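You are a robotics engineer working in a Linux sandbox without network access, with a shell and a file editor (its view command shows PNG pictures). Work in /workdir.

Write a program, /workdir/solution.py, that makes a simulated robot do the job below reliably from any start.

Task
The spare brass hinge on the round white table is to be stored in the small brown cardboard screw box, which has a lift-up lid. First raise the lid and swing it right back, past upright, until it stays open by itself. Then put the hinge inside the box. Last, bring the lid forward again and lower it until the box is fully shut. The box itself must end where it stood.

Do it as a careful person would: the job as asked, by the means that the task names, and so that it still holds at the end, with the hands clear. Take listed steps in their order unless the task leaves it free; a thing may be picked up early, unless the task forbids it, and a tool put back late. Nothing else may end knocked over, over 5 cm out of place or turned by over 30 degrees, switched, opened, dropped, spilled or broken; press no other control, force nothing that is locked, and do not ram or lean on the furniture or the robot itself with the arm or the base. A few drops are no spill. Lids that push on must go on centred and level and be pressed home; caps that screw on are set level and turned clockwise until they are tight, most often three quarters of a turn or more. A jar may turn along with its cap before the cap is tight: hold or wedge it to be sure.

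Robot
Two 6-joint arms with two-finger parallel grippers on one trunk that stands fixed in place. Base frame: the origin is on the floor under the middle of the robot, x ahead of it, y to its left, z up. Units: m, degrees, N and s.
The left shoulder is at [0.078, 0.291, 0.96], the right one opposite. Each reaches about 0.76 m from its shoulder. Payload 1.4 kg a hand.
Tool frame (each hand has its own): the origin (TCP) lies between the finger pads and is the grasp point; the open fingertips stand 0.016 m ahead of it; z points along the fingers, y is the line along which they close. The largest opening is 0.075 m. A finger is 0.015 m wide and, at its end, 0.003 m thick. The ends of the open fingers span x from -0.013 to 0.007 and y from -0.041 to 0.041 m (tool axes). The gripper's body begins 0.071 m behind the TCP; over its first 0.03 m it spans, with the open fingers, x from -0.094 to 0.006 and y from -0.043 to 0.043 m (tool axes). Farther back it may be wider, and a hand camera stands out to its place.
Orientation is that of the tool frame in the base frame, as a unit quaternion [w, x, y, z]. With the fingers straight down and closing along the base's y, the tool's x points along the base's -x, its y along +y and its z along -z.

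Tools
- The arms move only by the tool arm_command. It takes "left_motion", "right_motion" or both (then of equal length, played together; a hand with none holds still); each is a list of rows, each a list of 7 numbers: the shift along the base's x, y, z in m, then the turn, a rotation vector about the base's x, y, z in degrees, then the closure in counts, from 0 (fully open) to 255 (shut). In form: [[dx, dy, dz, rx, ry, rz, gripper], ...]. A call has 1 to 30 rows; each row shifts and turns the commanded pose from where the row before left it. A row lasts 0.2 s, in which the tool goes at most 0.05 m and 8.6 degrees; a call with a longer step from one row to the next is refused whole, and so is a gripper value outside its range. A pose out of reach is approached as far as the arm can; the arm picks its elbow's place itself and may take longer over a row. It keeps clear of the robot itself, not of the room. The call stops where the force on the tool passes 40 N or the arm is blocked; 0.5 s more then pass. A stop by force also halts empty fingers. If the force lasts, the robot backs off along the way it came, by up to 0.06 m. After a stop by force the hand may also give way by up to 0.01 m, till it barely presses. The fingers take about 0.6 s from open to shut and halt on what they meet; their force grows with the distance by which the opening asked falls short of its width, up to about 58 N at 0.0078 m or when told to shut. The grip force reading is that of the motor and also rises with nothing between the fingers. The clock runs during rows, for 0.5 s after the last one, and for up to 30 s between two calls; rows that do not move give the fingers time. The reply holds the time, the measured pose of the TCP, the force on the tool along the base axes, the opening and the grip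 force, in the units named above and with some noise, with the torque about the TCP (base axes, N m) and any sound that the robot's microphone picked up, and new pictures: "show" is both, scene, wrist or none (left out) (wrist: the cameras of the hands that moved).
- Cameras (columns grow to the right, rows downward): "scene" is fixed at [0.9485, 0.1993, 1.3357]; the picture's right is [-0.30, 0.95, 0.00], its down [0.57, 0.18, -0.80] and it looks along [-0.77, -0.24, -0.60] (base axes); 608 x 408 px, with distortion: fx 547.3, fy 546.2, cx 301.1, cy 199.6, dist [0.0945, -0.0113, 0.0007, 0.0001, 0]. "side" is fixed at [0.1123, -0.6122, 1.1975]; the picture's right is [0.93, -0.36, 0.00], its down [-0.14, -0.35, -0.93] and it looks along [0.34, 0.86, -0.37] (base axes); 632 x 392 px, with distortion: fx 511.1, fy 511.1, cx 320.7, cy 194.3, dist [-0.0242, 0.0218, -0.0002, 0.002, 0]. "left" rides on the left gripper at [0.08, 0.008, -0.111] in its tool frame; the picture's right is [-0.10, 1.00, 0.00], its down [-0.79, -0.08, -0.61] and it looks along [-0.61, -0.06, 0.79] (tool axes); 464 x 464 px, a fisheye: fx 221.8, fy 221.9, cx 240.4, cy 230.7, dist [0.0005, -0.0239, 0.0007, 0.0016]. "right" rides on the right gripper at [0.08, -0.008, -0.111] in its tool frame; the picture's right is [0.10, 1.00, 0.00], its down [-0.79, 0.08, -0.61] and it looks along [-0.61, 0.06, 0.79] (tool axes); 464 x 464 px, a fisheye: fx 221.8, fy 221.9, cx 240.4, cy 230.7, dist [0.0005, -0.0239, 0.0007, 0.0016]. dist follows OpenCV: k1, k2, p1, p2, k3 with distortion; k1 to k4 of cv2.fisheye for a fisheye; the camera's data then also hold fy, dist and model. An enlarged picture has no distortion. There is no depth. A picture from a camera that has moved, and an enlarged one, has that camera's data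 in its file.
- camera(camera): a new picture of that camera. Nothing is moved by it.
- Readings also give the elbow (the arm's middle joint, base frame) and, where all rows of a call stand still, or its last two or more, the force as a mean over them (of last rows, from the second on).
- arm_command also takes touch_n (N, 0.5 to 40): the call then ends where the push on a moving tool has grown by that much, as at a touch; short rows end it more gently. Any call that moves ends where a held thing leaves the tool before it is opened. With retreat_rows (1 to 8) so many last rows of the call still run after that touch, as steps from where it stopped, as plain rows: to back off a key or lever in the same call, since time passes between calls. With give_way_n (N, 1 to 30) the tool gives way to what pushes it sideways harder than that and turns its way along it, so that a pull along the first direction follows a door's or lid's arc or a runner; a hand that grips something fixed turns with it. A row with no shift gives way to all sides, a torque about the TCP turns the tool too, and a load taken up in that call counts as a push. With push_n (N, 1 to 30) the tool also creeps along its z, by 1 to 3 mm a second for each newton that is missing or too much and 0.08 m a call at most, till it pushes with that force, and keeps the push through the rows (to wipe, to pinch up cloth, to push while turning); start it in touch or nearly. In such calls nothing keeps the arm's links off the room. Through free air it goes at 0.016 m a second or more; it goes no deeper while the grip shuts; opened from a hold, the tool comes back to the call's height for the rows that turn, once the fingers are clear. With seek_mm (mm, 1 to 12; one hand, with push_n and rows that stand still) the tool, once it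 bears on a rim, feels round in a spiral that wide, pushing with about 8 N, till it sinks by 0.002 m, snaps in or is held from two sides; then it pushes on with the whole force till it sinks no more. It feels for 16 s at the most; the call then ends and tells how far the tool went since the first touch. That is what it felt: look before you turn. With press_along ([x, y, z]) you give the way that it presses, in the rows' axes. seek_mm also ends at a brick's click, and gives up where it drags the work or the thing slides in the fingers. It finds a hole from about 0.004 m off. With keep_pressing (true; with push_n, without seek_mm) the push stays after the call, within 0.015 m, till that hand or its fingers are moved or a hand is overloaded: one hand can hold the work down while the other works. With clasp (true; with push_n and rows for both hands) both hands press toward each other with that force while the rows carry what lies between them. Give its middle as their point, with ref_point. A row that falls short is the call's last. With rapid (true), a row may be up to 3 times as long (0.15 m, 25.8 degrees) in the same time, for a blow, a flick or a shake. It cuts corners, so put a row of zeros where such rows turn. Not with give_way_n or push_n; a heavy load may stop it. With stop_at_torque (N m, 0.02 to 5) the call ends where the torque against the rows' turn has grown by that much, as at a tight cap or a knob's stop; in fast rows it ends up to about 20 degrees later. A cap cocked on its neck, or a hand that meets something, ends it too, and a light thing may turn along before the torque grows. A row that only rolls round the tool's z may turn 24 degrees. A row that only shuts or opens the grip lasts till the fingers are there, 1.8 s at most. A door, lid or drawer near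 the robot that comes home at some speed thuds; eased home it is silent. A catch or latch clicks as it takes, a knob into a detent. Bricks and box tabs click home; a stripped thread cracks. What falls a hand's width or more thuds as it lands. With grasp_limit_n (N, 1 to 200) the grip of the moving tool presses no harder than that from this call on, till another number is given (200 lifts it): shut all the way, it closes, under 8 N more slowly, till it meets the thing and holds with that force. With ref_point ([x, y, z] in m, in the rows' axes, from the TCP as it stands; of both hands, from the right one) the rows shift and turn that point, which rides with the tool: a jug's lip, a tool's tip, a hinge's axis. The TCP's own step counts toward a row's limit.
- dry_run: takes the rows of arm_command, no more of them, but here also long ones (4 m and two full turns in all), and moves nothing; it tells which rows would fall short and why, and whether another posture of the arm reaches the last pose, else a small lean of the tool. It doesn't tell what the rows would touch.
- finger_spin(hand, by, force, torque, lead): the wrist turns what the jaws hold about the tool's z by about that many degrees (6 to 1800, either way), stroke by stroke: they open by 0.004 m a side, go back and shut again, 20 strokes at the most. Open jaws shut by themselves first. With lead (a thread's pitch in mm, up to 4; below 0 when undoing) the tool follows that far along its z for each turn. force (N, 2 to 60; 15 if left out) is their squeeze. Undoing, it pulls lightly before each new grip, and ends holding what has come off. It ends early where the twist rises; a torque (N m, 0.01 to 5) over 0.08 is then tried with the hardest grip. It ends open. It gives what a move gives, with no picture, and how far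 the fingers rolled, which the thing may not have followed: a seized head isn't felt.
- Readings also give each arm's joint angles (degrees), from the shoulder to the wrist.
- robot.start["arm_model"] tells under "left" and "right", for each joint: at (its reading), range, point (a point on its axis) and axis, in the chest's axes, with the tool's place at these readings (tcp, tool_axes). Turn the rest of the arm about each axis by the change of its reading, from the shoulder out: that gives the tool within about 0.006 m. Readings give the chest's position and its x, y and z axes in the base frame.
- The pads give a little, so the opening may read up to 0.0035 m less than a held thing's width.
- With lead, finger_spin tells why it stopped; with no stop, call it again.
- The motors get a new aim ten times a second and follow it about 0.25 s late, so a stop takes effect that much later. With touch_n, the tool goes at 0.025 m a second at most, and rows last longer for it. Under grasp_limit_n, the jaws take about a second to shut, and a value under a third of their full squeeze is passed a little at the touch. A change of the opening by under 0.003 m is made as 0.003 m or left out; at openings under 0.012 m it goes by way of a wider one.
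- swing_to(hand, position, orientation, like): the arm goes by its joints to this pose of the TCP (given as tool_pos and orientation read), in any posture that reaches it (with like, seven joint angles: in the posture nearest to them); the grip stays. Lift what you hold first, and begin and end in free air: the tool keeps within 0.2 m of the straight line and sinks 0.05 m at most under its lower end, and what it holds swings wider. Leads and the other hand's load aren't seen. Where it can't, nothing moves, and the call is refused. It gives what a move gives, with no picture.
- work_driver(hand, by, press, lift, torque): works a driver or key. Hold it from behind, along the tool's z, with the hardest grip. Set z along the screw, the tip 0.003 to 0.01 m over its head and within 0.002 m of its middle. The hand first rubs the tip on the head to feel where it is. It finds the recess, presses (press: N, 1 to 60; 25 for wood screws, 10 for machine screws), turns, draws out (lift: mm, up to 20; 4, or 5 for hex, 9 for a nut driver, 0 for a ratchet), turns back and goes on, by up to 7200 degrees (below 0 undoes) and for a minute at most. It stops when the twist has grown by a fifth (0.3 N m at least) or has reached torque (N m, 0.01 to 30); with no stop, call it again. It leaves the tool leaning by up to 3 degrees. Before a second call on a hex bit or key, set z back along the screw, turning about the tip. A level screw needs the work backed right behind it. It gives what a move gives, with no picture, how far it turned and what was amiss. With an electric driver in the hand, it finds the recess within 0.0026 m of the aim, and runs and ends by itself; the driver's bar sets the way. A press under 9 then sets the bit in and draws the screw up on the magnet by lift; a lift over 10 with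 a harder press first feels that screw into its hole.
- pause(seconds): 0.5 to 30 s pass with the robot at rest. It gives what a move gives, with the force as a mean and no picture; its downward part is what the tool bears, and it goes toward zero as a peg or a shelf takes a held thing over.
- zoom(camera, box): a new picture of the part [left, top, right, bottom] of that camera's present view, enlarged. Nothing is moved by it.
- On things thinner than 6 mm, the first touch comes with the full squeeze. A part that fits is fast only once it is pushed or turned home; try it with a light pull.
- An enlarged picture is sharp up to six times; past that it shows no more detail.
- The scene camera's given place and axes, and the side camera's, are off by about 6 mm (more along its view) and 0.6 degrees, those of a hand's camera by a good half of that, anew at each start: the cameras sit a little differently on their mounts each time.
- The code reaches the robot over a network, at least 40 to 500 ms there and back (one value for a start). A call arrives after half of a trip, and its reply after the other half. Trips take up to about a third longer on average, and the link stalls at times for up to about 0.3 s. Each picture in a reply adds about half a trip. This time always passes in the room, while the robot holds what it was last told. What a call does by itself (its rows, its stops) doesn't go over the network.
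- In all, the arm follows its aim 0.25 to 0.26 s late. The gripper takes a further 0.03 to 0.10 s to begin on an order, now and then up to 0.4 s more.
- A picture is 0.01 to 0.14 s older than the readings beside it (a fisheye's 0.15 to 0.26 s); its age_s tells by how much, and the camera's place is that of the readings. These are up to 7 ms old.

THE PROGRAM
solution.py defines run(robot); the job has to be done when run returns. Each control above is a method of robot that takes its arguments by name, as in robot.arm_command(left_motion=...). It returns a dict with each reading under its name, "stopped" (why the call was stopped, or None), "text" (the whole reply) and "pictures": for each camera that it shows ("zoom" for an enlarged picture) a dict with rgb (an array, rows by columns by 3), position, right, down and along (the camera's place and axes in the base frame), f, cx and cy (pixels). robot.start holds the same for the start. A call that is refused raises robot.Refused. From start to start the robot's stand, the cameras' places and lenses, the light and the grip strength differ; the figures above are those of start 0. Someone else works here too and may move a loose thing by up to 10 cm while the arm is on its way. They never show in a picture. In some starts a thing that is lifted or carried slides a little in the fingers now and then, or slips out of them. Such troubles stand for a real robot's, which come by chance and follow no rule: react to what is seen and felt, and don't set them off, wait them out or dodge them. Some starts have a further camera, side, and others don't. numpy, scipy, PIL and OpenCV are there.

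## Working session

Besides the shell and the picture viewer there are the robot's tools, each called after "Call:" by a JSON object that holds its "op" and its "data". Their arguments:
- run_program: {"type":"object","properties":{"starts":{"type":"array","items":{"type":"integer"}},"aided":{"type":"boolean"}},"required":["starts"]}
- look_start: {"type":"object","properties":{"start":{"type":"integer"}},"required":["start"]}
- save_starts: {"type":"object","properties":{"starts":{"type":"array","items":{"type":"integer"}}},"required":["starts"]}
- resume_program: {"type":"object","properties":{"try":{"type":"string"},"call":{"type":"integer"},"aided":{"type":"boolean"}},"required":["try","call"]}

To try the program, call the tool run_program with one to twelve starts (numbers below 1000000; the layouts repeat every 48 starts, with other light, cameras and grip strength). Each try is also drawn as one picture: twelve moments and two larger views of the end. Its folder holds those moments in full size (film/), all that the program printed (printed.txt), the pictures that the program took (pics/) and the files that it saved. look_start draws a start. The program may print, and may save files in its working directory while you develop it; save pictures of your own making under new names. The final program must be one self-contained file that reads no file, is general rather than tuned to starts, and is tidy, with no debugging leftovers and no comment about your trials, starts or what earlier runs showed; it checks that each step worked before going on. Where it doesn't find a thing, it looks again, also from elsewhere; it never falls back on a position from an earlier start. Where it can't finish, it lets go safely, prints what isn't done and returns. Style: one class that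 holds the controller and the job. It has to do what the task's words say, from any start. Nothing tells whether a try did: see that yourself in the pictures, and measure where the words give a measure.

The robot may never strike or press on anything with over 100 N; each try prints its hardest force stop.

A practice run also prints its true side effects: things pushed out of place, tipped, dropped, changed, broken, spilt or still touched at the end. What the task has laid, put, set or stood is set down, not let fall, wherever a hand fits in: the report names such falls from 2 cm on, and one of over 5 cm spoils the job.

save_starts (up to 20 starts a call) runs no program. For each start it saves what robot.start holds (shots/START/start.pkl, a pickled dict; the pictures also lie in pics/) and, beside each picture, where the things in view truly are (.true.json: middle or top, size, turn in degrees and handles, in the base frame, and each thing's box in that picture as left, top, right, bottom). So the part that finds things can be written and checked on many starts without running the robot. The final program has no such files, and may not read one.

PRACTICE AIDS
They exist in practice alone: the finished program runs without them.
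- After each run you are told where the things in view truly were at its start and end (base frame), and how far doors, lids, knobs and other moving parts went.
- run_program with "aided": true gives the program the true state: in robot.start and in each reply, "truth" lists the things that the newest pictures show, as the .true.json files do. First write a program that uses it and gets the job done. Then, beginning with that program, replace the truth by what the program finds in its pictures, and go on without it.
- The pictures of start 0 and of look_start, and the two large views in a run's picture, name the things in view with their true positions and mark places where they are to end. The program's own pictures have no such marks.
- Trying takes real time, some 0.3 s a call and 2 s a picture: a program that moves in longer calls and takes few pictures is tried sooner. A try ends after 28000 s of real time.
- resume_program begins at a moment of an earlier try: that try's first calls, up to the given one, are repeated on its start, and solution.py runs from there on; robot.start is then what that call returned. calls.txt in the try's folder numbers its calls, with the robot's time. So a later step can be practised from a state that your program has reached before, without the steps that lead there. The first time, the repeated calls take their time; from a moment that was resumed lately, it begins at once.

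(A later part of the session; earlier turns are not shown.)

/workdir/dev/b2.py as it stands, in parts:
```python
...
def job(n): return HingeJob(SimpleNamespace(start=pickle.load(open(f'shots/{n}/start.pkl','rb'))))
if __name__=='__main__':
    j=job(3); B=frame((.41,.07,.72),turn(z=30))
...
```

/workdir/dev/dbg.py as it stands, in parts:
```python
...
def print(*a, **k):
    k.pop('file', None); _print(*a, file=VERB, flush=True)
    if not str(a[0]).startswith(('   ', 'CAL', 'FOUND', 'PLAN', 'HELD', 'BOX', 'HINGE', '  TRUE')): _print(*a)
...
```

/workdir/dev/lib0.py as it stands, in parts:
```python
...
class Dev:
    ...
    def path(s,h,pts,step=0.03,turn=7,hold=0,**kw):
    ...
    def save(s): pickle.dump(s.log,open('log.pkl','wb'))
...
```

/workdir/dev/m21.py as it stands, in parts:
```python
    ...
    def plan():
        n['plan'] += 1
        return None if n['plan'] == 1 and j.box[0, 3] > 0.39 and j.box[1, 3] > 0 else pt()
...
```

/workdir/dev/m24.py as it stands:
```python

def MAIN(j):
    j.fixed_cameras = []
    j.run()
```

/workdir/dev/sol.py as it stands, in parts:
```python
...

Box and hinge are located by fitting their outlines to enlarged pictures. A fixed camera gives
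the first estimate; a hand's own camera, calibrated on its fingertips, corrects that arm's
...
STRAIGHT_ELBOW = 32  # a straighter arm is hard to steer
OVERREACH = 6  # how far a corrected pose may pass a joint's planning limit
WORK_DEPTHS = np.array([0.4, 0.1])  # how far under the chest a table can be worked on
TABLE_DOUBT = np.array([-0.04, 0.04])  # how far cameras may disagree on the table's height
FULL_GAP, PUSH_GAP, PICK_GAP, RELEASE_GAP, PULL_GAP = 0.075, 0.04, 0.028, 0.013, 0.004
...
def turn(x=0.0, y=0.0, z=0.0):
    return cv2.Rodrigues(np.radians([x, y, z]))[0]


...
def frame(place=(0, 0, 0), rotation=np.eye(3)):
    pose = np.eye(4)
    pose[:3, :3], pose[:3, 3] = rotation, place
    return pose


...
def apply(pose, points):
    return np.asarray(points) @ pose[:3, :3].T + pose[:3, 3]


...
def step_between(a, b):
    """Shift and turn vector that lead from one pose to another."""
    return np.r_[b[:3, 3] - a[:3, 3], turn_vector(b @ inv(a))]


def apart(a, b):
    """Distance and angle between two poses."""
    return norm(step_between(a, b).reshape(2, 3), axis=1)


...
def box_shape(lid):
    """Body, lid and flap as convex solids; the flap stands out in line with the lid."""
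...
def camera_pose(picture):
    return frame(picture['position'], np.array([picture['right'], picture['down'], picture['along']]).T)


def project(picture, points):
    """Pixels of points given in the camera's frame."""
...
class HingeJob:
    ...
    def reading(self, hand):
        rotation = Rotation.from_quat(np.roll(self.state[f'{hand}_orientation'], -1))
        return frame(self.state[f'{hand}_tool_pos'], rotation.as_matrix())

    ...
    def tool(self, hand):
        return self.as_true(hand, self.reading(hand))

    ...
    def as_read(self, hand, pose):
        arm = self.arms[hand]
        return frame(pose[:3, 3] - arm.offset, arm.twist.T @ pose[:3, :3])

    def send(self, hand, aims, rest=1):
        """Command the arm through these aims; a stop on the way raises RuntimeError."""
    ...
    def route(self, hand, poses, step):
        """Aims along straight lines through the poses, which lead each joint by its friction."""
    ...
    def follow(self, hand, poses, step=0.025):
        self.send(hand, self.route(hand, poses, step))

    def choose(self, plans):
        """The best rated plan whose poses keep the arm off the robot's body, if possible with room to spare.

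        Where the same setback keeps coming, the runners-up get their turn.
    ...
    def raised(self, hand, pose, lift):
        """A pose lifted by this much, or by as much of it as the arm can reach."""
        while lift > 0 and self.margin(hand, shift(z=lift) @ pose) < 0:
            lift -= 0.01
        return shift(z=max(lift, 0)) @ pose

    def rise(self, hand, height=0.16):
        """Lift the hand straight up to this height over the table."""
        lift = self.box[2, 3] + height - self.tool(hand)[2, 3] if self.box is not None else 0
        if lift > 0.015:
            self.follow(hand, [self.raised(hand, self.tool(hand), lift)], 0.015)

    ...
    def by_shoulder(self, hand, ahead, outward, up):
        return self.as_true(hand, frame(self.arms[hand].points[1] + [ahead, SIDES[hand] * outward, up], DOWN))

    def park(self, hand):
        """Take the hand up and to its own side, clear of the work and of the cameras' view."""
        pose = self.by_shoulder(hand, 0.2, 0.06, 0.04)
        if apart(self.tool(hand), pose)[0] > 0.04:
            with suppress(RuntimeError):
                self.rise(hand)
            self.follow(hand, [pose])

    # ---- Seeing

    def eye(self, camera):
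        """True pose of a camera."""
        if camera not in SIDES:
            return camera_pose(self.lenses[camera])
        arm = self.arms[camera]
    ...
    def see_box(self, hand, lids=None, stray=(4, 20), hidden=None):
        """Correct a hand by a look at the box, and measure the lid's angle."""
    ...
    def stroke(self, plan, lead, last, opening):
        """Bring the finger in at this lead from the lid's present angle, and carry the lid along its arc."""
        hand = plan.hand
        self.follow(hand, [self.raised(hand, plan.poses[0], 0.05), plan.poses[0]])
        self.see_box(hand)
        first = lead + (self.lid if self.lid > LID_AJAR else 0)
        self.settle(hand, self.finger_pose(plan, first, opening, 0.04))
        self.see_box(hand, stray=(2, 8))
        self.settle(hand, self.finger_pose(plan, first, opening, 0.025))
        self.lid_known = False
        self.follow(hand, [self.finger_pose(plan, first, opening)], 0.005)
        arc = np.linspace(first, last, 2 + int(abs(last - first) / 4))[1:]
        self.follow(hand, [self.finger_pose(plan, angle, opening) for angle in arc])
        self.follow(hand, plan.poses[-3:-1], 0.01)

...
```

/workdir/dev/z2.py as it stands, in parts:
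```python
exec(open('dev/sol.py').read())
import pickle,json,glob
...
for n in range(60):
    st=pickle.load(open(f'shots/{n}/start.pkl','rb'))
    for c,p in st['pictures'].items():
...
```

```bash
cd /workdir; python3 -c "
from PIL import Image
import glob,os
fs=['shots/%d/pics/000_scene.png'%n for n in (0,1,2,3)]
if not os.path.exists(fs[0]): fs=[glob.glob('shots/%d/pics/*scene.png'%n)[0] for n in (0,1,2,3)]
fs+=['runs/031_start17/film/'+sorted(os.listdir('runs/031_start17/film'))[1], 'runs/041_start14/film/'+sorted(os.listdir('runs/041_start14/film'))[2]]
print(fs)
o=Image.new('RGB',(1920,820))
for k,f in enumerate(fs): o.paste(Image.open(f),((k%3)*640,(k//3)*410))
o.resize((1600,683)).save('pics/m1.png')"; sed -n 1,50p runs/041_start14/verbose.txt | grep -v fit | cut -c1-170
```

```text
['shots/0/pics/000_scene.png', 'shots/1/pics/000_scene.png', 'shots/2/pics/000_scene.png', 'shots/3/pics/000_scene.png', 'runs/031_start17/film/01_18s.png', 'runs/041_start14/film/02_46s.png']
   go l t=4 [276.8 349.7 999.7] err [-1.6 -0.1  0.7] [0.1 0.3 0. ] lag [-0.3 -0.7  0.2 -0.1 -0.5 -0.3] Fz -0.3 gap 0.075
   go r t=6 [ 277.9 -350.8  999.7] err [-0.6 -1.4  1.2] [-0.3 -0.1 -0.1] lag [-0.1  0.1  0.5 -0.5 -0.  -0.2] Fz 0.6 gap 0.075
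FOUND box left [398.  18. 733.] [-3.1 -3.4 33.4] 0.99 1.0
BOX [0.398, 0.018, 0.733] yaw 33.4 0.0 None off [0. 0.]
   dry 1 ['every row is in reach']
STROKE left (70, 62) 7
   go l t=13 [-24.2 233.8 150. ] err [-1.9  0.6 -1.5] [0.  0.5 0. ] lag [ 0.2  0.6  0.1 -0.2  0.1  0.2] Fz 1.0 gap 0.075
CAL left [-1.5 -1.9 -3.4]
   go l t=19 [ 48.6 114.9 108.7] err [ 0.6 -0.  -1.4] [0.1 0.5 0.1] lag [-0.1  0.4 -0.2 -0.5 -0.3 -0. ] Fz 2.9 gap 0.075
   corr left [ 25.2 -10.3  22.7] [ 4.5 -0.2  4.3] tot [26.7  5.3 22.7] [3.9 2.3 4.3]
   go l t=23 [49.7 84.9 87.9] err [5.  0.6 5.2] [0.6 0.  0.2] lag [0. 0. 0. 0. 0. 0.] Fz 4.7 gap 0.075
   FAIL swing_lid the left arm stopped: out of reach
Setback: the left arm stopped: out of reach.
   go l t=26 [ 49.6 137.1 111.7] err [-4.5 -0.5 -2.9] [ 0.4  0.6 -0.3] lag [-0.8 -1.4  0.2  0.8 -0.6 -0.4] Fz -4.1 gap 0.075
   go l t=28 [ 45.1 136.6 160. ] err [-3.8  0.5 -2.6] [ 0.1  0.2 -0.4] lag [-0.5 -1.5 -0.   1.4 -0.3 -0.2] Fz -2.4 gap 0.075
   go l t=34 [ 81.7 344.1 267.1] err [-3.8  0.2 -4.4] [0.6 1.1 0.4] lag [-0.6  0.3 -1.3  0.4  0.  -1. ] Fz -2.5 gap 0.075
  TRUE let go lid [-0.0] [4.0] box [[0.36, 0.02, 0.745], 120.0, 0] hinge [[0.42, -0.126, 0.723], 90.0, 0]
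FOUND box left [437.  52. 732.] [ 1.5 -2.3 37.5] 0.89 0.92
BOX [0.437, 0.052, 0.732] yaw 37.5 6.9 None off [0. 0.]
   dry 1 ['every row is in reach']
STROKE left (68, 55) 8
CAL left [-1.5 -1.9 -3.4]
   go l t=46 [ 49.8 113.4 117.9] err [ 1.  -6.1 32.8] [-6.6 -8.9 -4.1] lag [ 0.1  2.8 -1.   9.2  3.1  0.4] Fz 21.5 gap 0.0735
   FAIL swing_lid the box was not seen where it was expected
Setback: the box was not seen where it was expected.
   go l t=55 [ 54.3 333.4 267.9] err [-3.4 -0.7 -4.1] [0.7 1.1 0.2] lag [-0.5  0.1 -1.1  0.4  0.  -1.1] Fz -2.8 gap 0.075
  TRUE let go lid [-0.0] [4.0] box [[0.36, 0.02, 0.745], 120.0, 0] hinge [[0.42, -0.126, 0.723], 90.0, 0]
FOUND box left [435.  51. 732.] [ 1.5 -2.3 37.2] 0.91 0.93
BOX [0.435, 0.051, 0.732] yaw 37.2 6.9 None off [0. 0.]
   dry 1 ['every row is in reach']
STROKE left (68, 55) 8
CAL left [-1.5 -1.9 -3.4]
   go l t=67 [ 49.8 113.4 117.9] err [ 1.9 -5.7 32.2] [-6.3 -8.8 -3.7] lag [ 0.2  2.8 -1.   8.9  2.9  0.5] Fz 20.6 gap 0.0735
```

View /workdir/pics/m1.png

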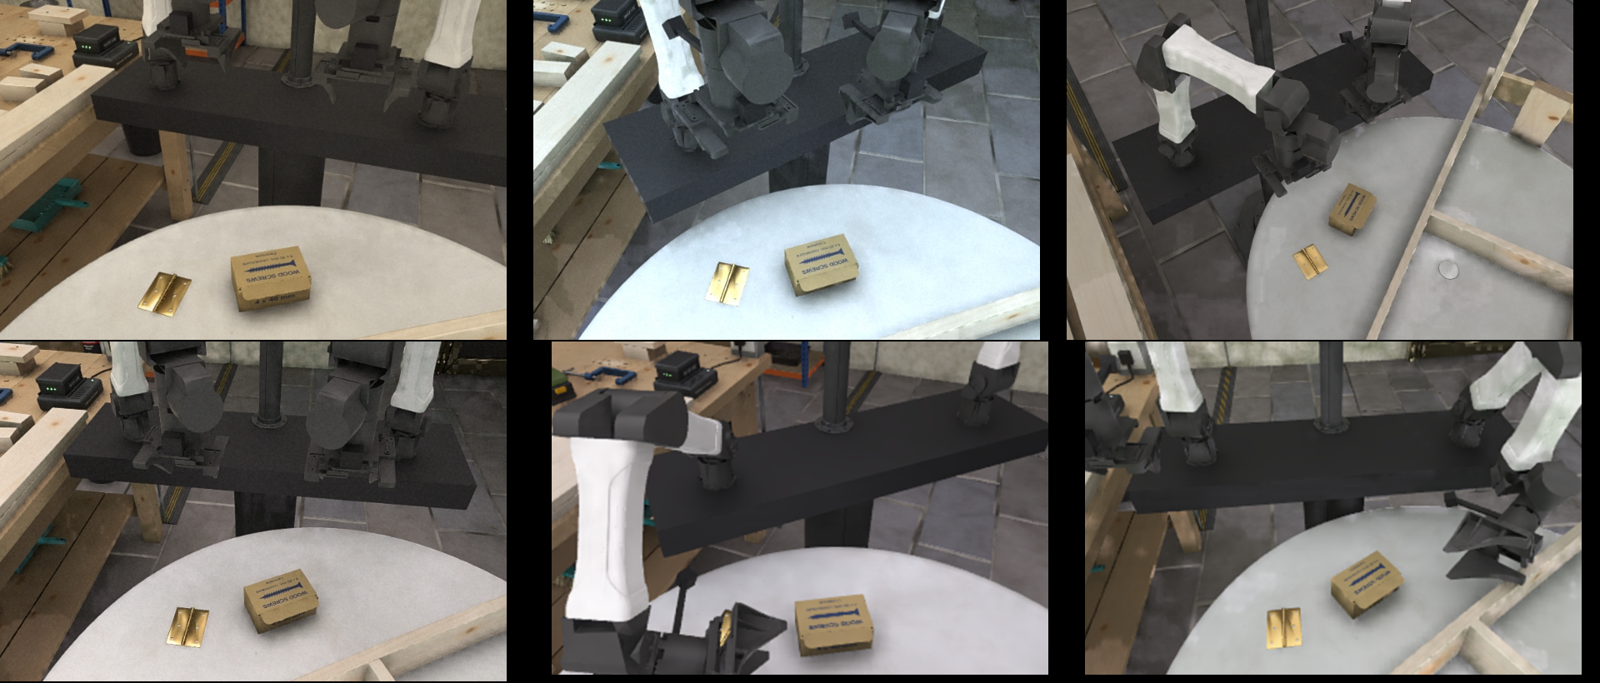

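```bash
cd /workdir; cat > dev/rail.py <<'E'
import sys,pickle,json,glob
sys.path.insert(0,'dev')
from sol import *
BOX={0:(0.46,0.07,30),1:(0.375,-0.205,-15),2:(0.36,0.02,30),3:(0.41,0.07,30)}
def lay(n):
    n%=48
    return n%4 if n<24 else 3 if n>=42 else 1+(n-24)%3
def load(n,cam):
    s=pickle.load(open(f'shots/{n}/start.pkl','rb')); p=s['pictures'].get(cam)
    x,y,a=BOX[lay(n)]
    return p,frame((x,y,0.72),turn(z=a))
if __name__=='__main__':
    x0,k,h,w=map(float,sys.argv[1:5]); tiles=[]
    for a in sys.argv[5:]:
        n,cam=a.split(':'); p,B=load(int(n),cam)
        if p is None: continue
        im=cv2.resize(p['rgb'],None,fx=1.0,fy=1.0).copy()
        def draw(P,c):
            for q in project(p,apply(inv(camera_pose(p))@B,P)): cv2.circle(im,tuple(np.round(q).astype(int)),0,c,-1)
        ys=np.linspace(-0.4,0.4,120)
        draw(np.c_[x0+k*ys,ys,0*ys+h],(255,0,0)); draw(np.c_[x0+w+k*ys,ys,0*ys+h],(255,0,255)); draw(np.c_[x0+k*ys,ys,0*ys],(0,0,255))
        draw(np.concatenate(box_shape(0)),(0,255,0))
        cv2.putText(im,a,(5,20),0,0.7,(255,0,0),2)
        t=np.zeros((420,640,3),np.uint8); t[:min(420,im.shape[0]),:min(640,im.shape[1])]=im[:420,:640]; tiles.append(t)
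    while len(tiles)%3: tiles.append(0*tiles[0])
    cv2.imwrite('pics/m1.png',np.vstack([np.hstack(tiles[i:i+3]) for i in range(0,len(tiles),3)])[...,::-1])
E
python3 dev/rail.py 0.15 0 0.07 0.02 2:scene 12:scene 0:side 2:side 3:side 4:side 5:side 6:side 6:scene 7:side
```

```text
(no output)
```

View /workdir/pics/m1.png

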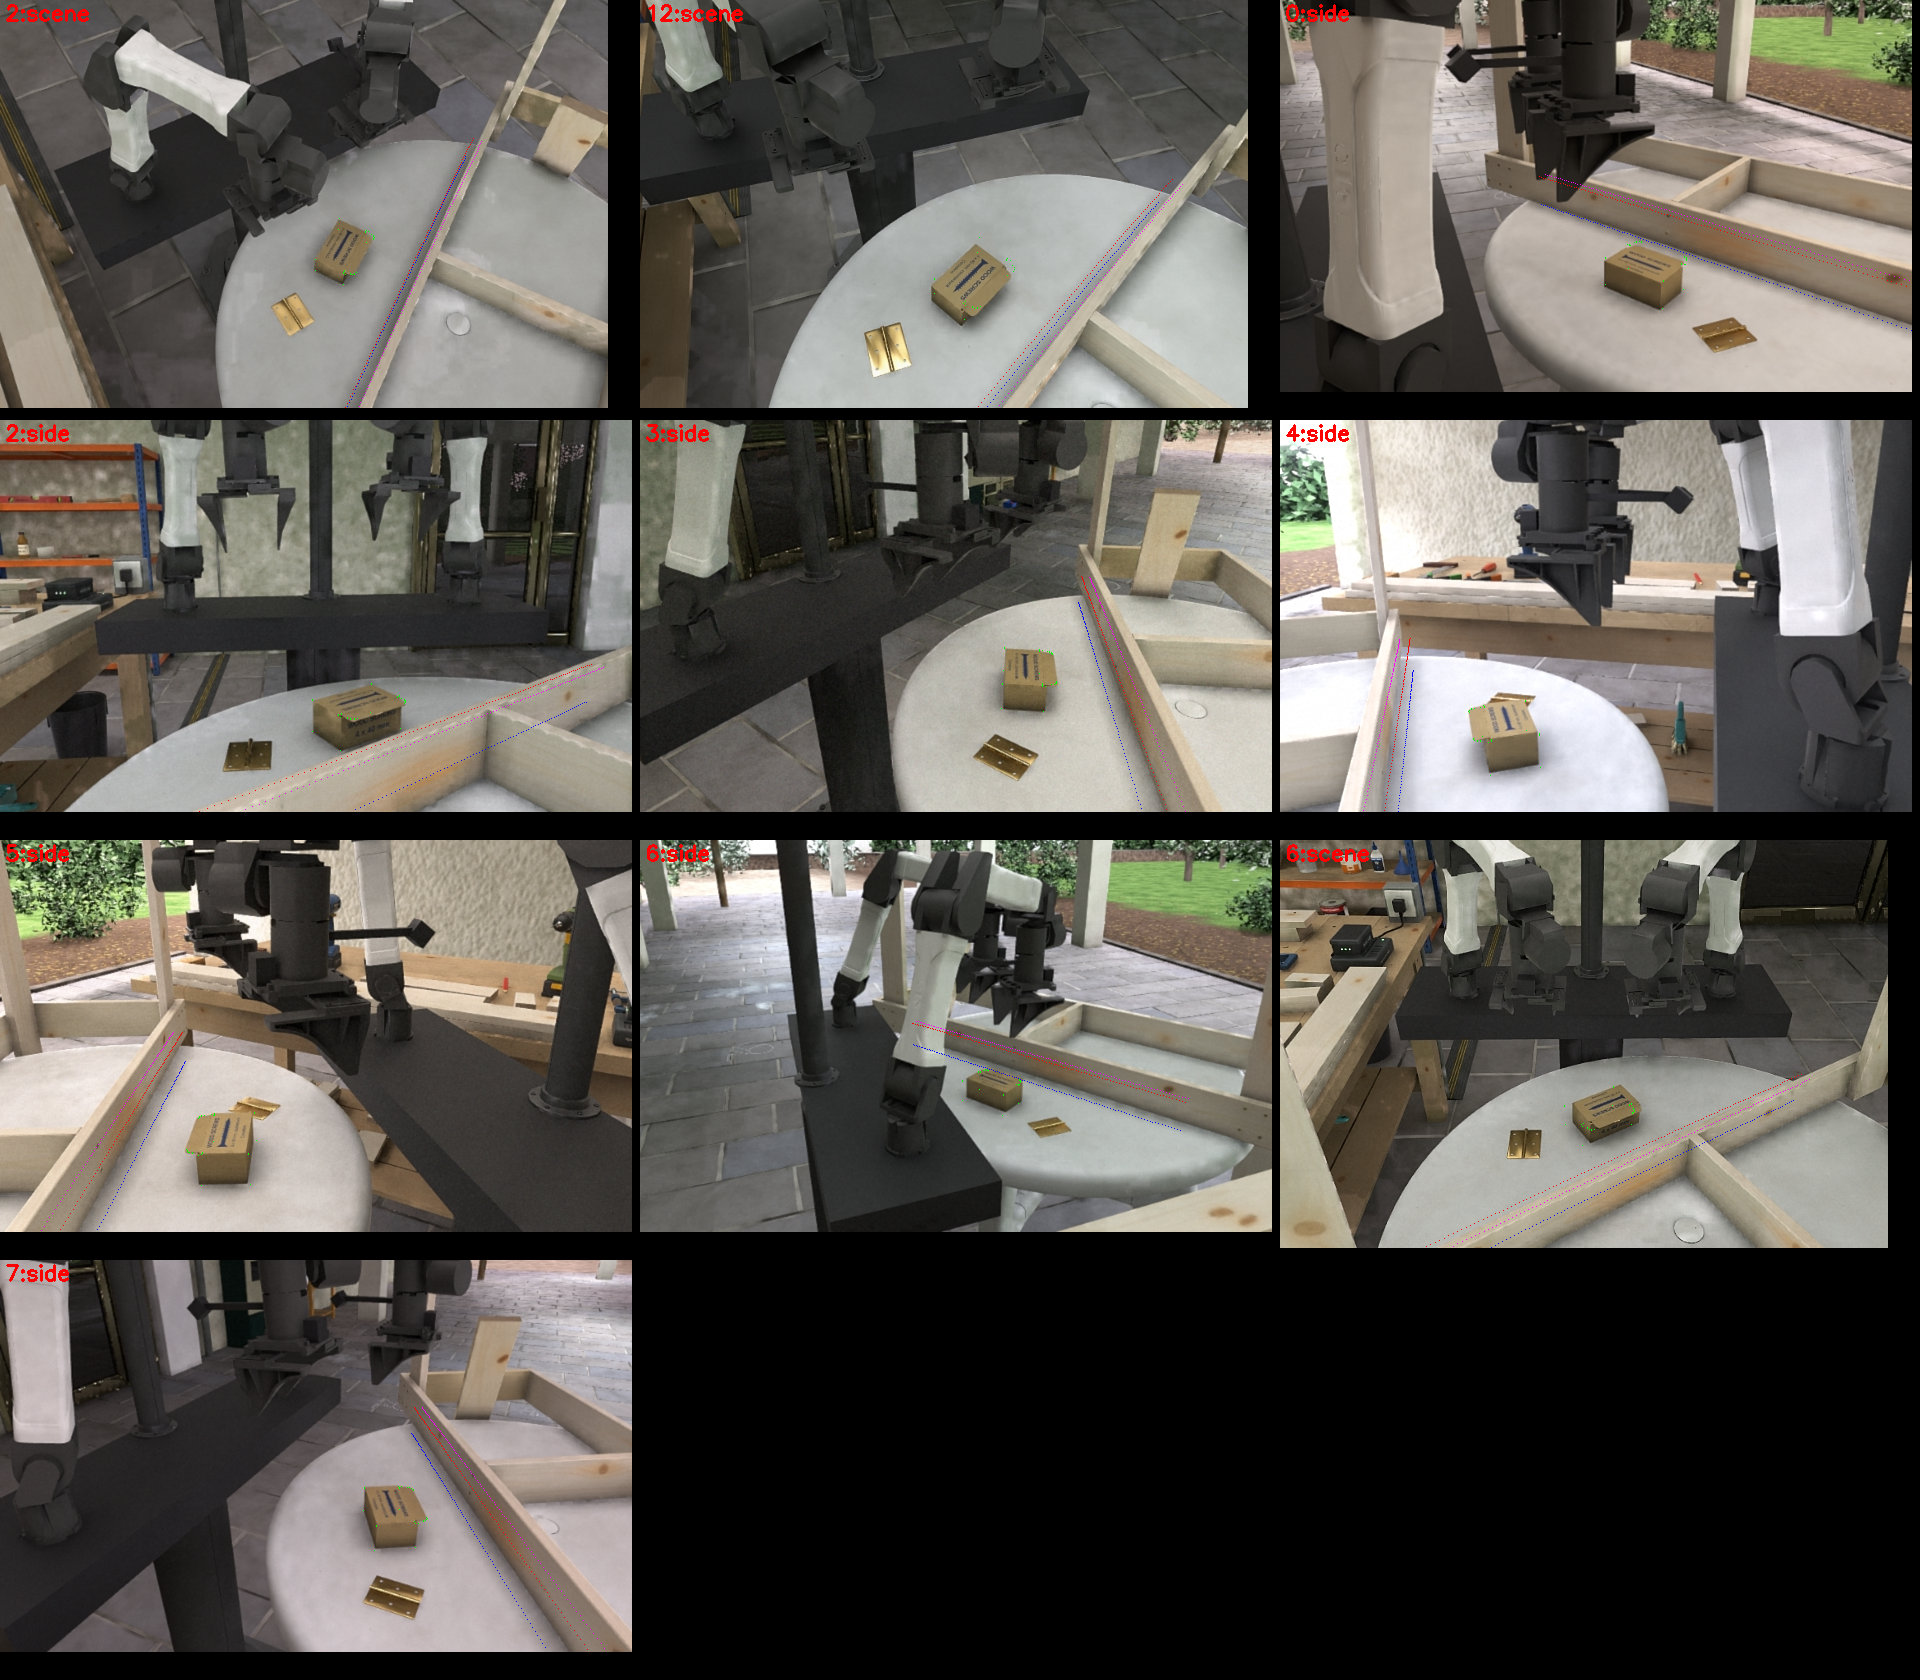

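```bash
cd /workdir; cp dev/sol.py dev/sol_v5.py; python3 - <<'E'
p='dev/sol.py'; s=open(p).read()
def rep(a,b):
    global s
    assert s.count(a)==1,(s.count(a),a)
    s=s.replace(a,b)
rep("""        self.send(hand, self.route(hand, poses, step))

""","""        self.send(hand, self.route(hand, poses, step))
        if apart(self.tool(hand), poses[-1])[0] > HELD_UP:
            raise RuntimeError(f'the {hand} arm was held up on its way')

""")
rep("""OVERREACH = 6  # how far a corrected pose may pass a joint's planning limit
""","""OVERREACH = 6  # how far a corrected pose may pass a joint's planning limit
FREE_LAG, HELD_UP = 0.005, 0.025  # how far short of its goal a free hand ends, and one that has met something
""")
rep("""        \"\"\"Take the hand up and to its own side, clear of the work and of the cameras' view.\"\"\"
        pose = self.by_shoulder(hand, 0.2, 0.06, 0.04)
        if apart(self.tool(hand), pose)[0] > 0.04:
            with suppress(RuntimeError):
                self.rise(hand)
            self.follow(hand, [pose])
""","""        \"\"\"Take the hand up and to its own side, clear of the work and of the cameras' view.

        Here in free air it shows whether a stop has put the commanded pose out of step with the arm.
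        \"\"\"
        arm, pose = self.arms[hand], self.by_shoulder(hand, 0.2, 0.06, 0.04)
        if apart(self.tool(hand), pose)[0] > 0.04:
            with suppress(RuntimeError):
                self.rise(hand)
            self.send(hand, self.route(hand, [pose], 0.025))
            error = step_between(self.as_read(hand, pose), self.reading(hand))
            if norm(error[:3]) > FREE_LAG:
                arm.aim = frame(arm.aim[:3, 3] + error[:3], turn(*error[3:]) @ arm.aim[:3, :3])
""")
rep("""        self.follow(hand, [self.raised(hand, plan.poses[0], 0.05), plan.poses[0]])
        self.see_box(hand)
        first = lead""","""        for lift in (0.05, 0):
            self.follow(hand, [self.raised(hand, plan.poses[0], lift)])
            self.see_box(hand)
        first = lead""")
open(p,'w').write(s)
E
python3 - <<'E'
import glob,re,numpy as np
E=[]
for f in sorted(glob.glob('/workdir/runs/03[3-9]*_start*/verbose.txt'))+sorted(glob.glob('/workdir/runs/04*_start*/verbose.txt')):
    if '042_start12' in f: continue
    for l in open(f):
        m=re.match(r'\s+go (\w) t=\d+ \[(.*?)\] err \[(.*?)\]',l)
        if m and float(m[2].split()[2])>250: E.append(np.linalg.norm(np.array(m[3].split(),float)))
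E=np.array(E); print(len(E),np.percentile(E,[50,90,95,99,100]),(E>5).mean())
E
cat dev/sol.py dev/dbg.py dev/m24.py > solution.py
```

```text
339 [  2.25166605   4.07553677   5.62332847 472.05288123 472.85577082] 0.06784660766961652
```

Call:
{"op": "run_program", "data": {"starts": [12,14,16,17], "aided": true}}

```text
start 12: the program ran to its end; ended at 235 s after 187 calls; force stops 0; side effects: none; picture: runs/043_start12/film.png
truly, at the start (base frame, m): screw box lid middle [0.458, 0.069, 0.771], turned to -0.0 degrees (shut 0.0, open 150.0); hinge middle [0.52, -0.076, 0.723], turned 90.0 degrees; brown screw box middle [0.46, 0.07, 0.745], turned 120.0 degrees; screw box flap middle [0.496, 0.091, 0.77], turned to 4.0 degrees (shut 90.0, open 0.0)
truly, at the end (base frame, m): screw box lid middle [0.458, 0.065, 0.771], turned to -0.0 degrees (shut 0.0, open 150.0); hinge middle [0.449, 0.06, 0.735], turned -147.0 degrees; brown screw box middle [0.46, 0.066, 0.745], turned 123.0 degrees; corner block middle [0.13, -0.645, 0.822], turned 98.0 degrees; short rail middle [0.41, -0.65, 0.81], turned -179.0 degrees; long rail middle [0.565, -0.531, 0.83], turned 180.0 degrees; long rail middle [0.58, -0.528, 0.81], turned -180.0 degrees; screw box flap middle [0.495, 0.089, 0.771], turned to 2.2 degrees (shut 90.0, open 0.0); corner block middle [0.055, -0.65, 0.822], turned 85.0 degrees
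truly, parts that move: screw box lid turns from 0 (shut) to 150 (open) degrees: -0 at the start, -0 to 147.8 on the way, -0 at the end; screw box flap turns from 90 (shut) to 0 (open) degrees: 4 at the start, 2 to 4 on the way, 2.2 at the end
STROKE left (70, 68) 29
LID 147.7
Setback: the hinge no longer lay where it had been seen.
STROKE left (70, 62) 12
LID -0.7
The hinge is in the shut box.

start 14: the program ran to its end; ended at 193 s after 140 calls; force stops 0; side effects: none; picture: runs/043_start14/film.png
truly, at the start (base frame, m): screw box lid middle [0.358, 0.019, 0.771], turned to -0.0 degrees (shut 0.0, open 150.0); hinge middle [0.42, -0.126, 0.723], turned 90.0 degrees; brown screw box middle [0.36, 0.02, 0.745], turned 120.0 degrees; screw box flap middle [0.396, 0.041, 0.77], turned to 4.0 degrees (shut 90.0, open 0.0)
truly, at the end (base frame, m): screw box lid middle [0.354, 0.019, 0.771], turned to -0.0 degrees (shut 0.0, open 150.0); hinge middle [0.345, 0.013, 0.735], turned -151.0 degrees; brown screw box middle [0.356, 0.02, 0.745], turned 119.0 degrees; long rail middle [0.465, -0.581, 0.83], turned 180.0 degrees; long rail middle [0.48, -0.578, 0.81], turned -180.0 degrees; short rail middle [0.31, -0.7, 0.81], turned -179.0 degrees; screw box flap middle [0.392, 0.04, 0.771], turned to 1.4 degrees (shut 90.0, open 0.0)
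truly, parts that move: screw box lid turns from 0 (shut) to 150 (open) degrees: -0 at the start, -0 to 144.7 on the way, -0 at the end; screw box flap turns from 90 (shut) to 0 (open) degrees: 4 at the start, 0 to 4 on the way, 1.4 at the end
STROKE left (62, 50) 8
LID 145.1
STROKE right (55, 42) 12
LID -0.5
The hinge is in the shut box.

start 16: the program ran to its end; ended at 264 s after 172 calls; force stops 0; side effects: none; picture: runs/043_start16/film.png
truly, at the start (base frame, m): screw box lid middle [0.458, 0.069, 0.771], turned to -0.0 degrees (shut 0.0, open 150.0); hinge middle [0.52, -0.076, 0.723], turned 90.0 degrees; brown screw box middle [0.46, 0.07, 0.745], turned 120.0 degrees; screw box flap middle [0.496, 0.091, 0.77], turned to 4.0 degrees (shut 90.0, open 0.0)
truly, at the end (base frame, m): screw box lid middle [0.458, 0.065, 0.771], turned to -0.0 degrees (shut 0.0, open 150.0); hinge middle [0.448, 0.061, 0.735], turned -150.0 degrees; brown screw box middle [0.46, 0.066, 0.745], turned 120.0 degrees; corner block middle [0.13, -0.645, 0.822], turned 98.0 degrees; short rail middle [0.41, -0.65, 0.81], turned -179.0 degrees; long rail middle [0.565, -0.531, 0.83], turned 180.0 degrees; long rail middle [0.58, -0.528, 0.81], turned -180.0 degrees; wood screw middle [0.442, 0.086, 0.727], turned -61.0 degrees; wood screw middle [0.459, 0.097, 0.727], turned -59.0 degrees; screw box flap middle [0.495, 0.087, 0.771], turned to 1.4 degrees (shut 90.0, open 0.0); corner block middle [0.055, -0.65, 0.822], turned 85.0 degrees; wood screw middle [0.449, 0.094, 0.726], turned 121.0 degrees; wood screw middle [0.433, 0.081, 0.726], turned 120.0 degrees; wood screw middle [0.468, 0.102, 0.726], turned 121.0 degrees
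truly, parts that move: screw box lid turns from 0 (shut) to 150 (open) degrees: -0 at the start, -0 to 146.4 on the way, -0 at the end; screw box flap turns from 90 (shut) to 0 (open) degrees: 4 at the start, 0 to 4 on the way, 1.4 at the end
STROKE left (70, 68) 19
LID 147.3
STROKE left (70, 68) 14
LID -0.1
The hinge is in the shut box.

start 17: the program ran to its end; ended at 236 s after 171 calls; force stops 0; side effects: none; picture: runs/043_start17/film.png
truly, at the start (base frame, m): screw box lid middle [0.372, -0.204, 0.771], turned to -0.0 degrees (shut 0.0, open 150.0); hinge middle [0.314, -0.351, 0.723], turned 45.0 degrees; brown screw box middle [0.375, -0.205, 0.745], turned 75.0 degrees; screw box flap middle [0.415, -0.216, 0.77], turned to 4.0 degrees (shut 90.0, open 0.0)
truly, at the end (base frame, m): screw box lid middle [0.369, -0.206, 0.771], turned to -0.0 degrees (shut 0.0, open 150.0); hinge middle [0.359, -0.203, 0.735], turned 167.0 degrees; brown screw box middle [0.372, -0.206, 0.745], turned 77.0 degrees; screw box flap middle [0.412, -0.215, 0.771], turned to 2.1 degrees (shut 90.0, open 0.0); wood screw middle [0.371, -0.233, 0.727], turned 78.0 degrees; wood screw middle [0.36, -0.233, 0.726], turned -105.0 degrees; wood screw middle [0.39, -0.239, 0.727], turned 76.0 degrees; wood screw middle [0.381, -0.234, 0.726], turned -105.0 degrees
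truly, parts that move: screw box lid turns from 0 (shut) to 150 (open) degrees: -0 at the start, -0 to 144.8 on the way, -0 at the end; screw box flap turns from 90 (shut) to 0 (open) degrees: 4 at the start, 1.8 to 4 on the way, 2.1 at the end
STROKE left (70, 68) 23
LID 145.3
STROKE left (70, 68) 24
LID -0.5
The hinge is in the shut box.
```

```bash
cd /workdir; cat > dev/errs.py <<'E'
import glob,re,sys,numpy as np
for pat in sys.argv[2:]:
  for f in sorted(glob.glob(f'runs/{pat}*/verbose.txt')):
    L=open(f).read().split('\n')
    for i,l in enumerate(L):
        m=re.match(r'\s+go (\w) t=\d+ \[(.*?)\] err \[(.*?)\]',l)
        if m and np.linalg.norm(np.array(m[3].split(),float))>float(sys.argv[1]): print(f[5:-12],l[3:150],'|',L[i+1][:50] if 'FAIL' in L[i+1] else '')
E
python3 dev/errs.py 100 03[3-9] 04[01]; echo; python3 dev/errs.py 11 043; grep -h -A12 -m1 STROKE runs/043_*/verbose.txt | grep -E "corr|fit" | cut -c1-110
```

```text
033_start30 go l t=146 [-10.8 270.9 253.3] err [-131.1   67.1   -1.9] [ 0.1  0.1 -0.1] lag [ 0.1  0.3 -0.4 -0.1 -0.4  0.2] Fz -1.2 gap 0.075 |    FAIL find_hinge a pose is beyond the reach of t
033_start30 go l t=168 [-10.8 270.9 253.3] err [-129.7   65.8   -1.5] [ 0.1 -0.1  0. ] lag [-0.1  0.1 -0.1 -0.1 -0.5 -0.1] Fz -2.0 gap 0.075 |    FAIL find_hinge a pose is beyond the reach of t
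033_start30 go l t=190 [-10.8 270.9 253.3] err [-131.3   66.4   -1.9] [ 0.2  0.  -0.2] lag [-0.1  0.4 -0.5 -0.1 -0.5  0.1] Fz -0.8 gap 0.075 |    FAIL find_hinge a pose is beyond the reach of t
033_start31 go r t=166 [  24.3 -111.   240.5] err [-144.7  -30.2   -2.6] [ 0.3 -0.2 -0.1] lag [ 0.5  0.6 -0.9  0.4  0.6  0.4] Fz -1.2 gap 0.013 |    FAIL find_hinge a pose is beyond the reach of t
033_start31 go r t=207 [  24.3 -111.   240.5] err [-146.1  -27.7   -1.3] [0.4 0.1 0.1] lag [ 0.1  0.6 -0.7 -0.2  0.2  0.2] Fz -0.8 gap 0.013 |    FAIL find_hinge a pose is beyond the reach of t
033_start32 go l t=250 [ 43.5 -10.3 241.6] err [-45.8 139.   -2.3] [-0.4 -0.1  0.1] lag [ 0.   0.6 -0.8  0.4  0.5 -0. ] Fz 0.2 gap 0.075 |    FAIL find_hinge a pose is beyond the reach of t
033_start34 go l t=167 [ 86.8  13.3 235.9] err [-45.7 139.7   1.3] [-0.1  0.2  0.1] lag [ 0.   0.5  0.1 -0.7 -0.1 -0. ] Fz -1.2 gap 0.0749 |    FAIL find_hinge a pose is beyond the reach of t
033_start34 go l t=197 [ 86.8  13.3 235.9] err [-43.3 140.4  -0.7] [ 0.1  0.  -0.2] lag [ 0.3  0.1  0.1 -0.4 -0.3  0.5] Fz -1.7 gap 0.0749 |    FAIL find_hinge a pose is beyond the reach of t
033_start34 go l t=226 [ 86.8  13.3 235.9] err [-46.5 141.2  -0.1] [-0.1  0.2  0.1] lag [ 0.1  0.8 -0.6 -0.3 -0.1  0. ] Fz -1.7 gap 0.0749 |    FAIL find_hinge a pose is beyond the reach of t
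033_start35 go l t=93 [  52.9 -193.    98.4] err [-63.9 212.9  37.6] [  2.5 -17.8  -1.9] lag [-0.3  0.6 -0.7 -0.3 -0.6 -0.6] Fz 0.5 gap 0.0749 |    FAIL pick_hinge a pose is beyond the reach of t
036_start4 go r t=70 [ -17.4 -173.6   98.6] err [  0.4 187.4  33.2] [-18.9 -10.3 122.1] lag [ 0.3 -0.6  0.2 -0.6 -0.2 -0.3] Fz -0.3 gap 0.0749 |    FAIL pick_hinge a pose is beyond the reach of t
039_start1003 go r t=154 [ 4.7 -0.  97.4] err [-340.4 -291.8  184.2] [ -15.8   -9.5 -119.6] lag [-0.5 -0.6  1.   0.  -0.4 -0.3] Fz 2.1 gap 0.0126 |    FAIL hinge_in_box a pose is beyond the reach of
039_start1003 go r t=160 [ 4.7 -0.  97.4] err [-340.9 -291.7  184.1] [ -15.9   -9.3 -119.6] lag [-0.5 -0.6  1.  -0.1 -0.4 -0.3] Fz 2.2 gap 0.0126 |    FAIL hinge_in_box a pose is beyond the reach of
039_start1003 go r t=163 [ 4.7  0.  97.4] err [-340.9 -291.7  184. ] [ -15.9   -9.3 -119.6] lag [-0.5 -0.6  0.9 -0.  -0.4 -0.3] Fz 1.9 gap 0.0126 |    FAIL hinge_in_box a pose is beyond the reach of
039_start1003 go r t=167 [ 4.7  0.  97.4] err [-340.8 -291.7  184.2] [ -15.9   -9.3 -119.6] lag [-0.5 -0.6  1.  -0.1 -0.4 -0.3] Fz 0.6 gap 0.0126 |    FAIL hinge_in_box a pose is beyond the reach of
039_start1003 go r t=170 [ 4.7  0.  97.4] err [-341.  -291.7  184.1] [ -15.9   -9.3 -119.6] lag [-0.5 -0.6  0.9 -0.1 -0.4 -0.3] Fz 1.4 gap 0.0126 |    FAIL hinge_in_box a pose is beyond the reach of
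039_start1003 go r t=173 [ 4.7  0.  97.4] err [-341.2 -291.9  184.1] [ -15.9   -9.3 -119.7] lag [-0.5 -0.6  0.9 -0.1 -0.4 -0.4] Fz 0.2 gap 0.0126 |    FAIL hinge_in_box a pose is beyond the reach of
039_start1003 go r t=176 [ 4.7 -0.  97.4] err [-341.2 -291.6  184. ] [ -15.9   -9.3 -119.7] lag [-0.5 -0.6  0.9 -0.  -0.4 -0.4] Fz 0.3 gap 0.0126 |    FAIL hinge_in_box a pose is beyond the reach of
039_start1003 go r t=180 [ 4.7  0.  97.4] err [-341.3 -291.6  184. ] [ -15.9   -9.3 -119.7] lag [-0.5 -0.6  0.9 -0.  -0.4 -0.4] Fz 0.6 gap 0.0126 |    FAIL hinge_in_box a pose is beyond the reach of
039_start1003 go r t=183 [ 4.7 -0.  97.4] err [-341.3 -291.5  184. ] [ -15.9   -9.3 -119.7] lag [-0.5 -0.5  0.9 -0.  -0.4 -0.4] Fz 1.1 gap 0.0126 |    FAIL hinge_in_box a pose is beyond the reach of
039_start1003 go r t=186 [ 4.7  0.  97.4] err [-341.4 -291.8  184. ] [ -15.9   -9.3 -119.7] lag [-0.4 -0.5  0.9 -0.  -0.4 -0.4] Fz 0.5 gap 0.0126 |    FAIL hinge_in_box a pose is beyond the reach of
039_start1003 go r t=190 [ 4.7  0.  97.4] err [-341.2 -291.8  183.9] [ -15.8   -9.3 -119.7] lag [-0.4 -0.5  0.8 -0.  -0.3 -0.3] Fz 0.2 gap 0.0126 |    FAIL hinge_in_box a pose is beyond the reach of
039_start1003 go r t=193 [ 4.7  0.  97.4] err [-341.2 -291.2  183.6] [ -15.8   -9.3 -119.7] lag [-0.4 -0.5  0.7  0.  -0.3 -0.4] Fz 1.2 gap 0.0126 |    FAIL hinge_in_box a pose is beyond the reach of
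039_start1003 go r t=196 [ 4.7 -0.  97.4] err [-341.1 -292.2  183.6] [ -15.8   -9.3 -119.6] lag [-0.4 -0.5  0.7  0.  -0.3 -0.4] Fz 0.1 gap 0.0126 |    FAIL hinge_in_box a pose is beyond the reach of
039_start1003 go r t=200 [ 4.7  0.  97.4] err [-341.7 -291.6  183.6] [ -15.8   -9.3 -119.7] lag [-0.4 -0.4  0.7  0.  -0.3 -0.4] Fz 1.1 gap 0.0126 |    FAIL hinge_in_box a pose is beyond the reach of
041_start12 go r t=299 [-418.3 -163.3  322.4] err [ 426.7  110.5 -171.2] [ -2.6 -28.6 114.8] lag [-0.2 -0.3 -1.6  1.3 -0.3 -0.8] Fz 1.1 gap 0.013 |    FAIL search a pose is beyond the reach of the r
041_start12 go r t=300 [-418.3 -163.3  322.4] err [ 426.4  110.7 -169.8] [ -2.8 -28.7 114.8] lag [-0.2  0.  -1.9  1.4 -0.4 -0.8] Fz 1.2 gap 0.013 |    FAIL let_go a pose is beyond the reach of the r
041_start12 go r t=301 [-418.3 -163.3  322.4] err [ 426.4  110.8 -169.8] [ -2.8 -28.7 114.8] lag [-0.3  0.  -1.9  1.4 -0.4 -0.8] Fz 1.0 gap 0.013 |    FAIL let_go a pose is beyond the reach of the r
041_start12 go r t=302 [-418.3 -163.3  322.4] err [ 426.3  110.8 -169.7] [ -2.8 -28.7 114.8] lag [-0.3  0.  -1.9  1.4 -0.4 -0.9] Fz 1.0 gap 0.013 |    FAIL let_go a pose is beyond the reach of the r
041_start12 go r t=304 [-418.3 -163.3  322.4] err [ 426.3  110.8 -169.7] [ -2.8 -28.7 114.8] lag [-0.3  0.  -1.9  1.4 -0.4 -0.9] Fz 0.2 gap 0.013 |    FAIL let_go a pose is beyond the reach of the r
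041_start12 go r t=305 [-418.3 -163.3  322.4] err [ 426.2  110.9 -169.7] [ -2.8 -28.7 114.8] lag [-0.3  0.1 -2.   1.4 -0.4 -0.9] Fz 0.4 gap 0.013 |    FAIL let_go a pose is beyond the reach of the r
041_start12 go r t=306 [-418.3 -163.3  322.4] err [ 426.3  111.  -169.7] [ -2.8 -28.7 114.8] lag [-0.3  0.1 -1.9  1.4 -0.4 -0.9] Fz -0.3 gap 0.013 |    FAIL let_go a pose is beyond the reach of the r
041_start12 go r t=307 [-418.3 -163.3  322.4] err [ 426.2  111.  -169.6] [ -2.8 -28.7 114.8] lag [-0.3  0.1 -2.   1.4 -0.4 -0.9] Fz 0.1 gap 0.013 |    FAIL let_go a pose is beyond the reach of the r
041_start12 go r t=308 [-418.3 -163.3  322.4] err [ 426.2  111.  -169.6] [ -2.8 -28.7 114.8] lag [-0.3  0.1 -2.   1.4 -0.4 -0.9] Fz 0.8 gap 0.013 |    FAIL let_go a pose is beyond the reach of the r
041_start12 go r t=309 [-418.3 -163.3  322.4] err [ 426.1  111.1 -169.6] [ -2.8 -28.7 114.8] lag [-0.3  0.1 -2.   1.5 -0.4 -0.9] Fz 0.2 gap 0.013 |    FAIL let_go a pose is beyond the reach of the r
041_start12 go r t=310 [-418.3 -163.3  322.4] err [ 426.1  111.1 -169.5] [ -2.8 -28.7 114.8] lag [-0.3  0.1 -2.   1.4 -0.4 -0.9] Fz -0.2 gap 0.013 |    FAIL let_go a pose is beyond the reach of the r
041_start12 go r t=312 [-418.3 -163.3  322.4] err [ 426.1  111.2 -169.5] [ -2.8 -28.7 114.9] lag [-0.3  0.1 -2.   1.5 -0.4 -0.8] Fz 0.4 gap 0.013 |    FAIL let_go a pose is beyond the reach of the r

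   fit#9 box n=159 share 0.81 purity 0.93 [-0.9]
   corr left [ 32.4 -35.8 -10.7] [ 2.4  1.4 -2.5] tot [ 45.1 -17.1 -10.7] [ 1.5  2.3 -2.5]
   fit#10 box n=134 share 0.93 purity 0.99 [-1.1]
   corr left [2.7 0.5 1.1] [ 0.1 -0.   0.1] tot [ 47.3 -15.5  -9.6] [ 1.6  2.3 -2.4]
   fit#11 box n=162 share 0.91 purity 0.94 [-1.3]
   corr left [ 0.6  2.1 -1.2] [ 0.2 -0.1  0.3] tot [ 46.9 -13.4 -10.8] [ 1.9  2.3 -2. ]
   fit#3 box n=150 share 0.85 purity 0.98 [-0.7]
   corr left [ 13.2  -1.7 -23.3] [ 4.8 -0.6  3.9] tot [ 11.9   5.8 -23.3] [4.3 2.1 3.9]
   fit#4 box n=119 share 0.85 purity 0.91 [-1.1]
   corr left [ 1.5 -2.5  0.6] [-0.2  0.2  0.3] tot [ 14.5   4.5 -22.8] [4.  2.1 4.2]
   fit#5 box n=166 share 0.87 purity 0.93 [-1.]
   corr left [ 4.4  2.2 -1.1] [ 0.  -0.4  0.4] tot [ 17.    8.8 -23.8] [4.2 1.8 4.6]
   fit#5 box n=133 share 0.76 purity 0.89 [-1.1]
   corr left [ 6.2 -2.3 10.3] [ 0.4 -4.3  2.2] tot [ 6.5  1.5 10.3] [ 2.6 -3.4  2.2]
   fit#6 box n=132 share 0.94 purity 0.99 [-1.]
   corr left [-1.   1.   0.1] [-0.2 -0.3  0.1] tot [ 5.2  1.8 10.4] [ 2.6 -3.7  2.4]
   fit#7 box n=178 share 0.87 purity 0.94 [-1.3]
   corr left [ 3.6  1.1 -0.5] [-0.2  0.1  0.1] tot [7.6 4.6 9.9] [ 2.4 -3.7  2.5]
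   fit#2 box n=119 share 0.79 purity 0.92 [-1.]
   corr left [  3.5  -5.2 -21.9] [4.  2.3 1.2] tot [  1.9  -5.9 -21.9] [4.4 1.2 1.2]
   fit#3 box n=130 share 0.94 purity 0.99 [-1.1]
   corr left [ 1.  -0.2  0.2] [-0.3  0.1  0.1] tot [  2.8  -6.4 -21.7] [4.2 1.4 1.3]
   fit#4 box n=164 share 0.92 purity 0.96 [-1.2]
   corr left [ 1.2  2.9 -0.3] [-0.1 -0.1  0.5] tot [  4.8  -3.9 -22. ] [4.  1.3 1.8]
```

```bash
cd /workdir; cat dev/sol.py dev/dbg.py > solution.py
```

```text
(no output)
```

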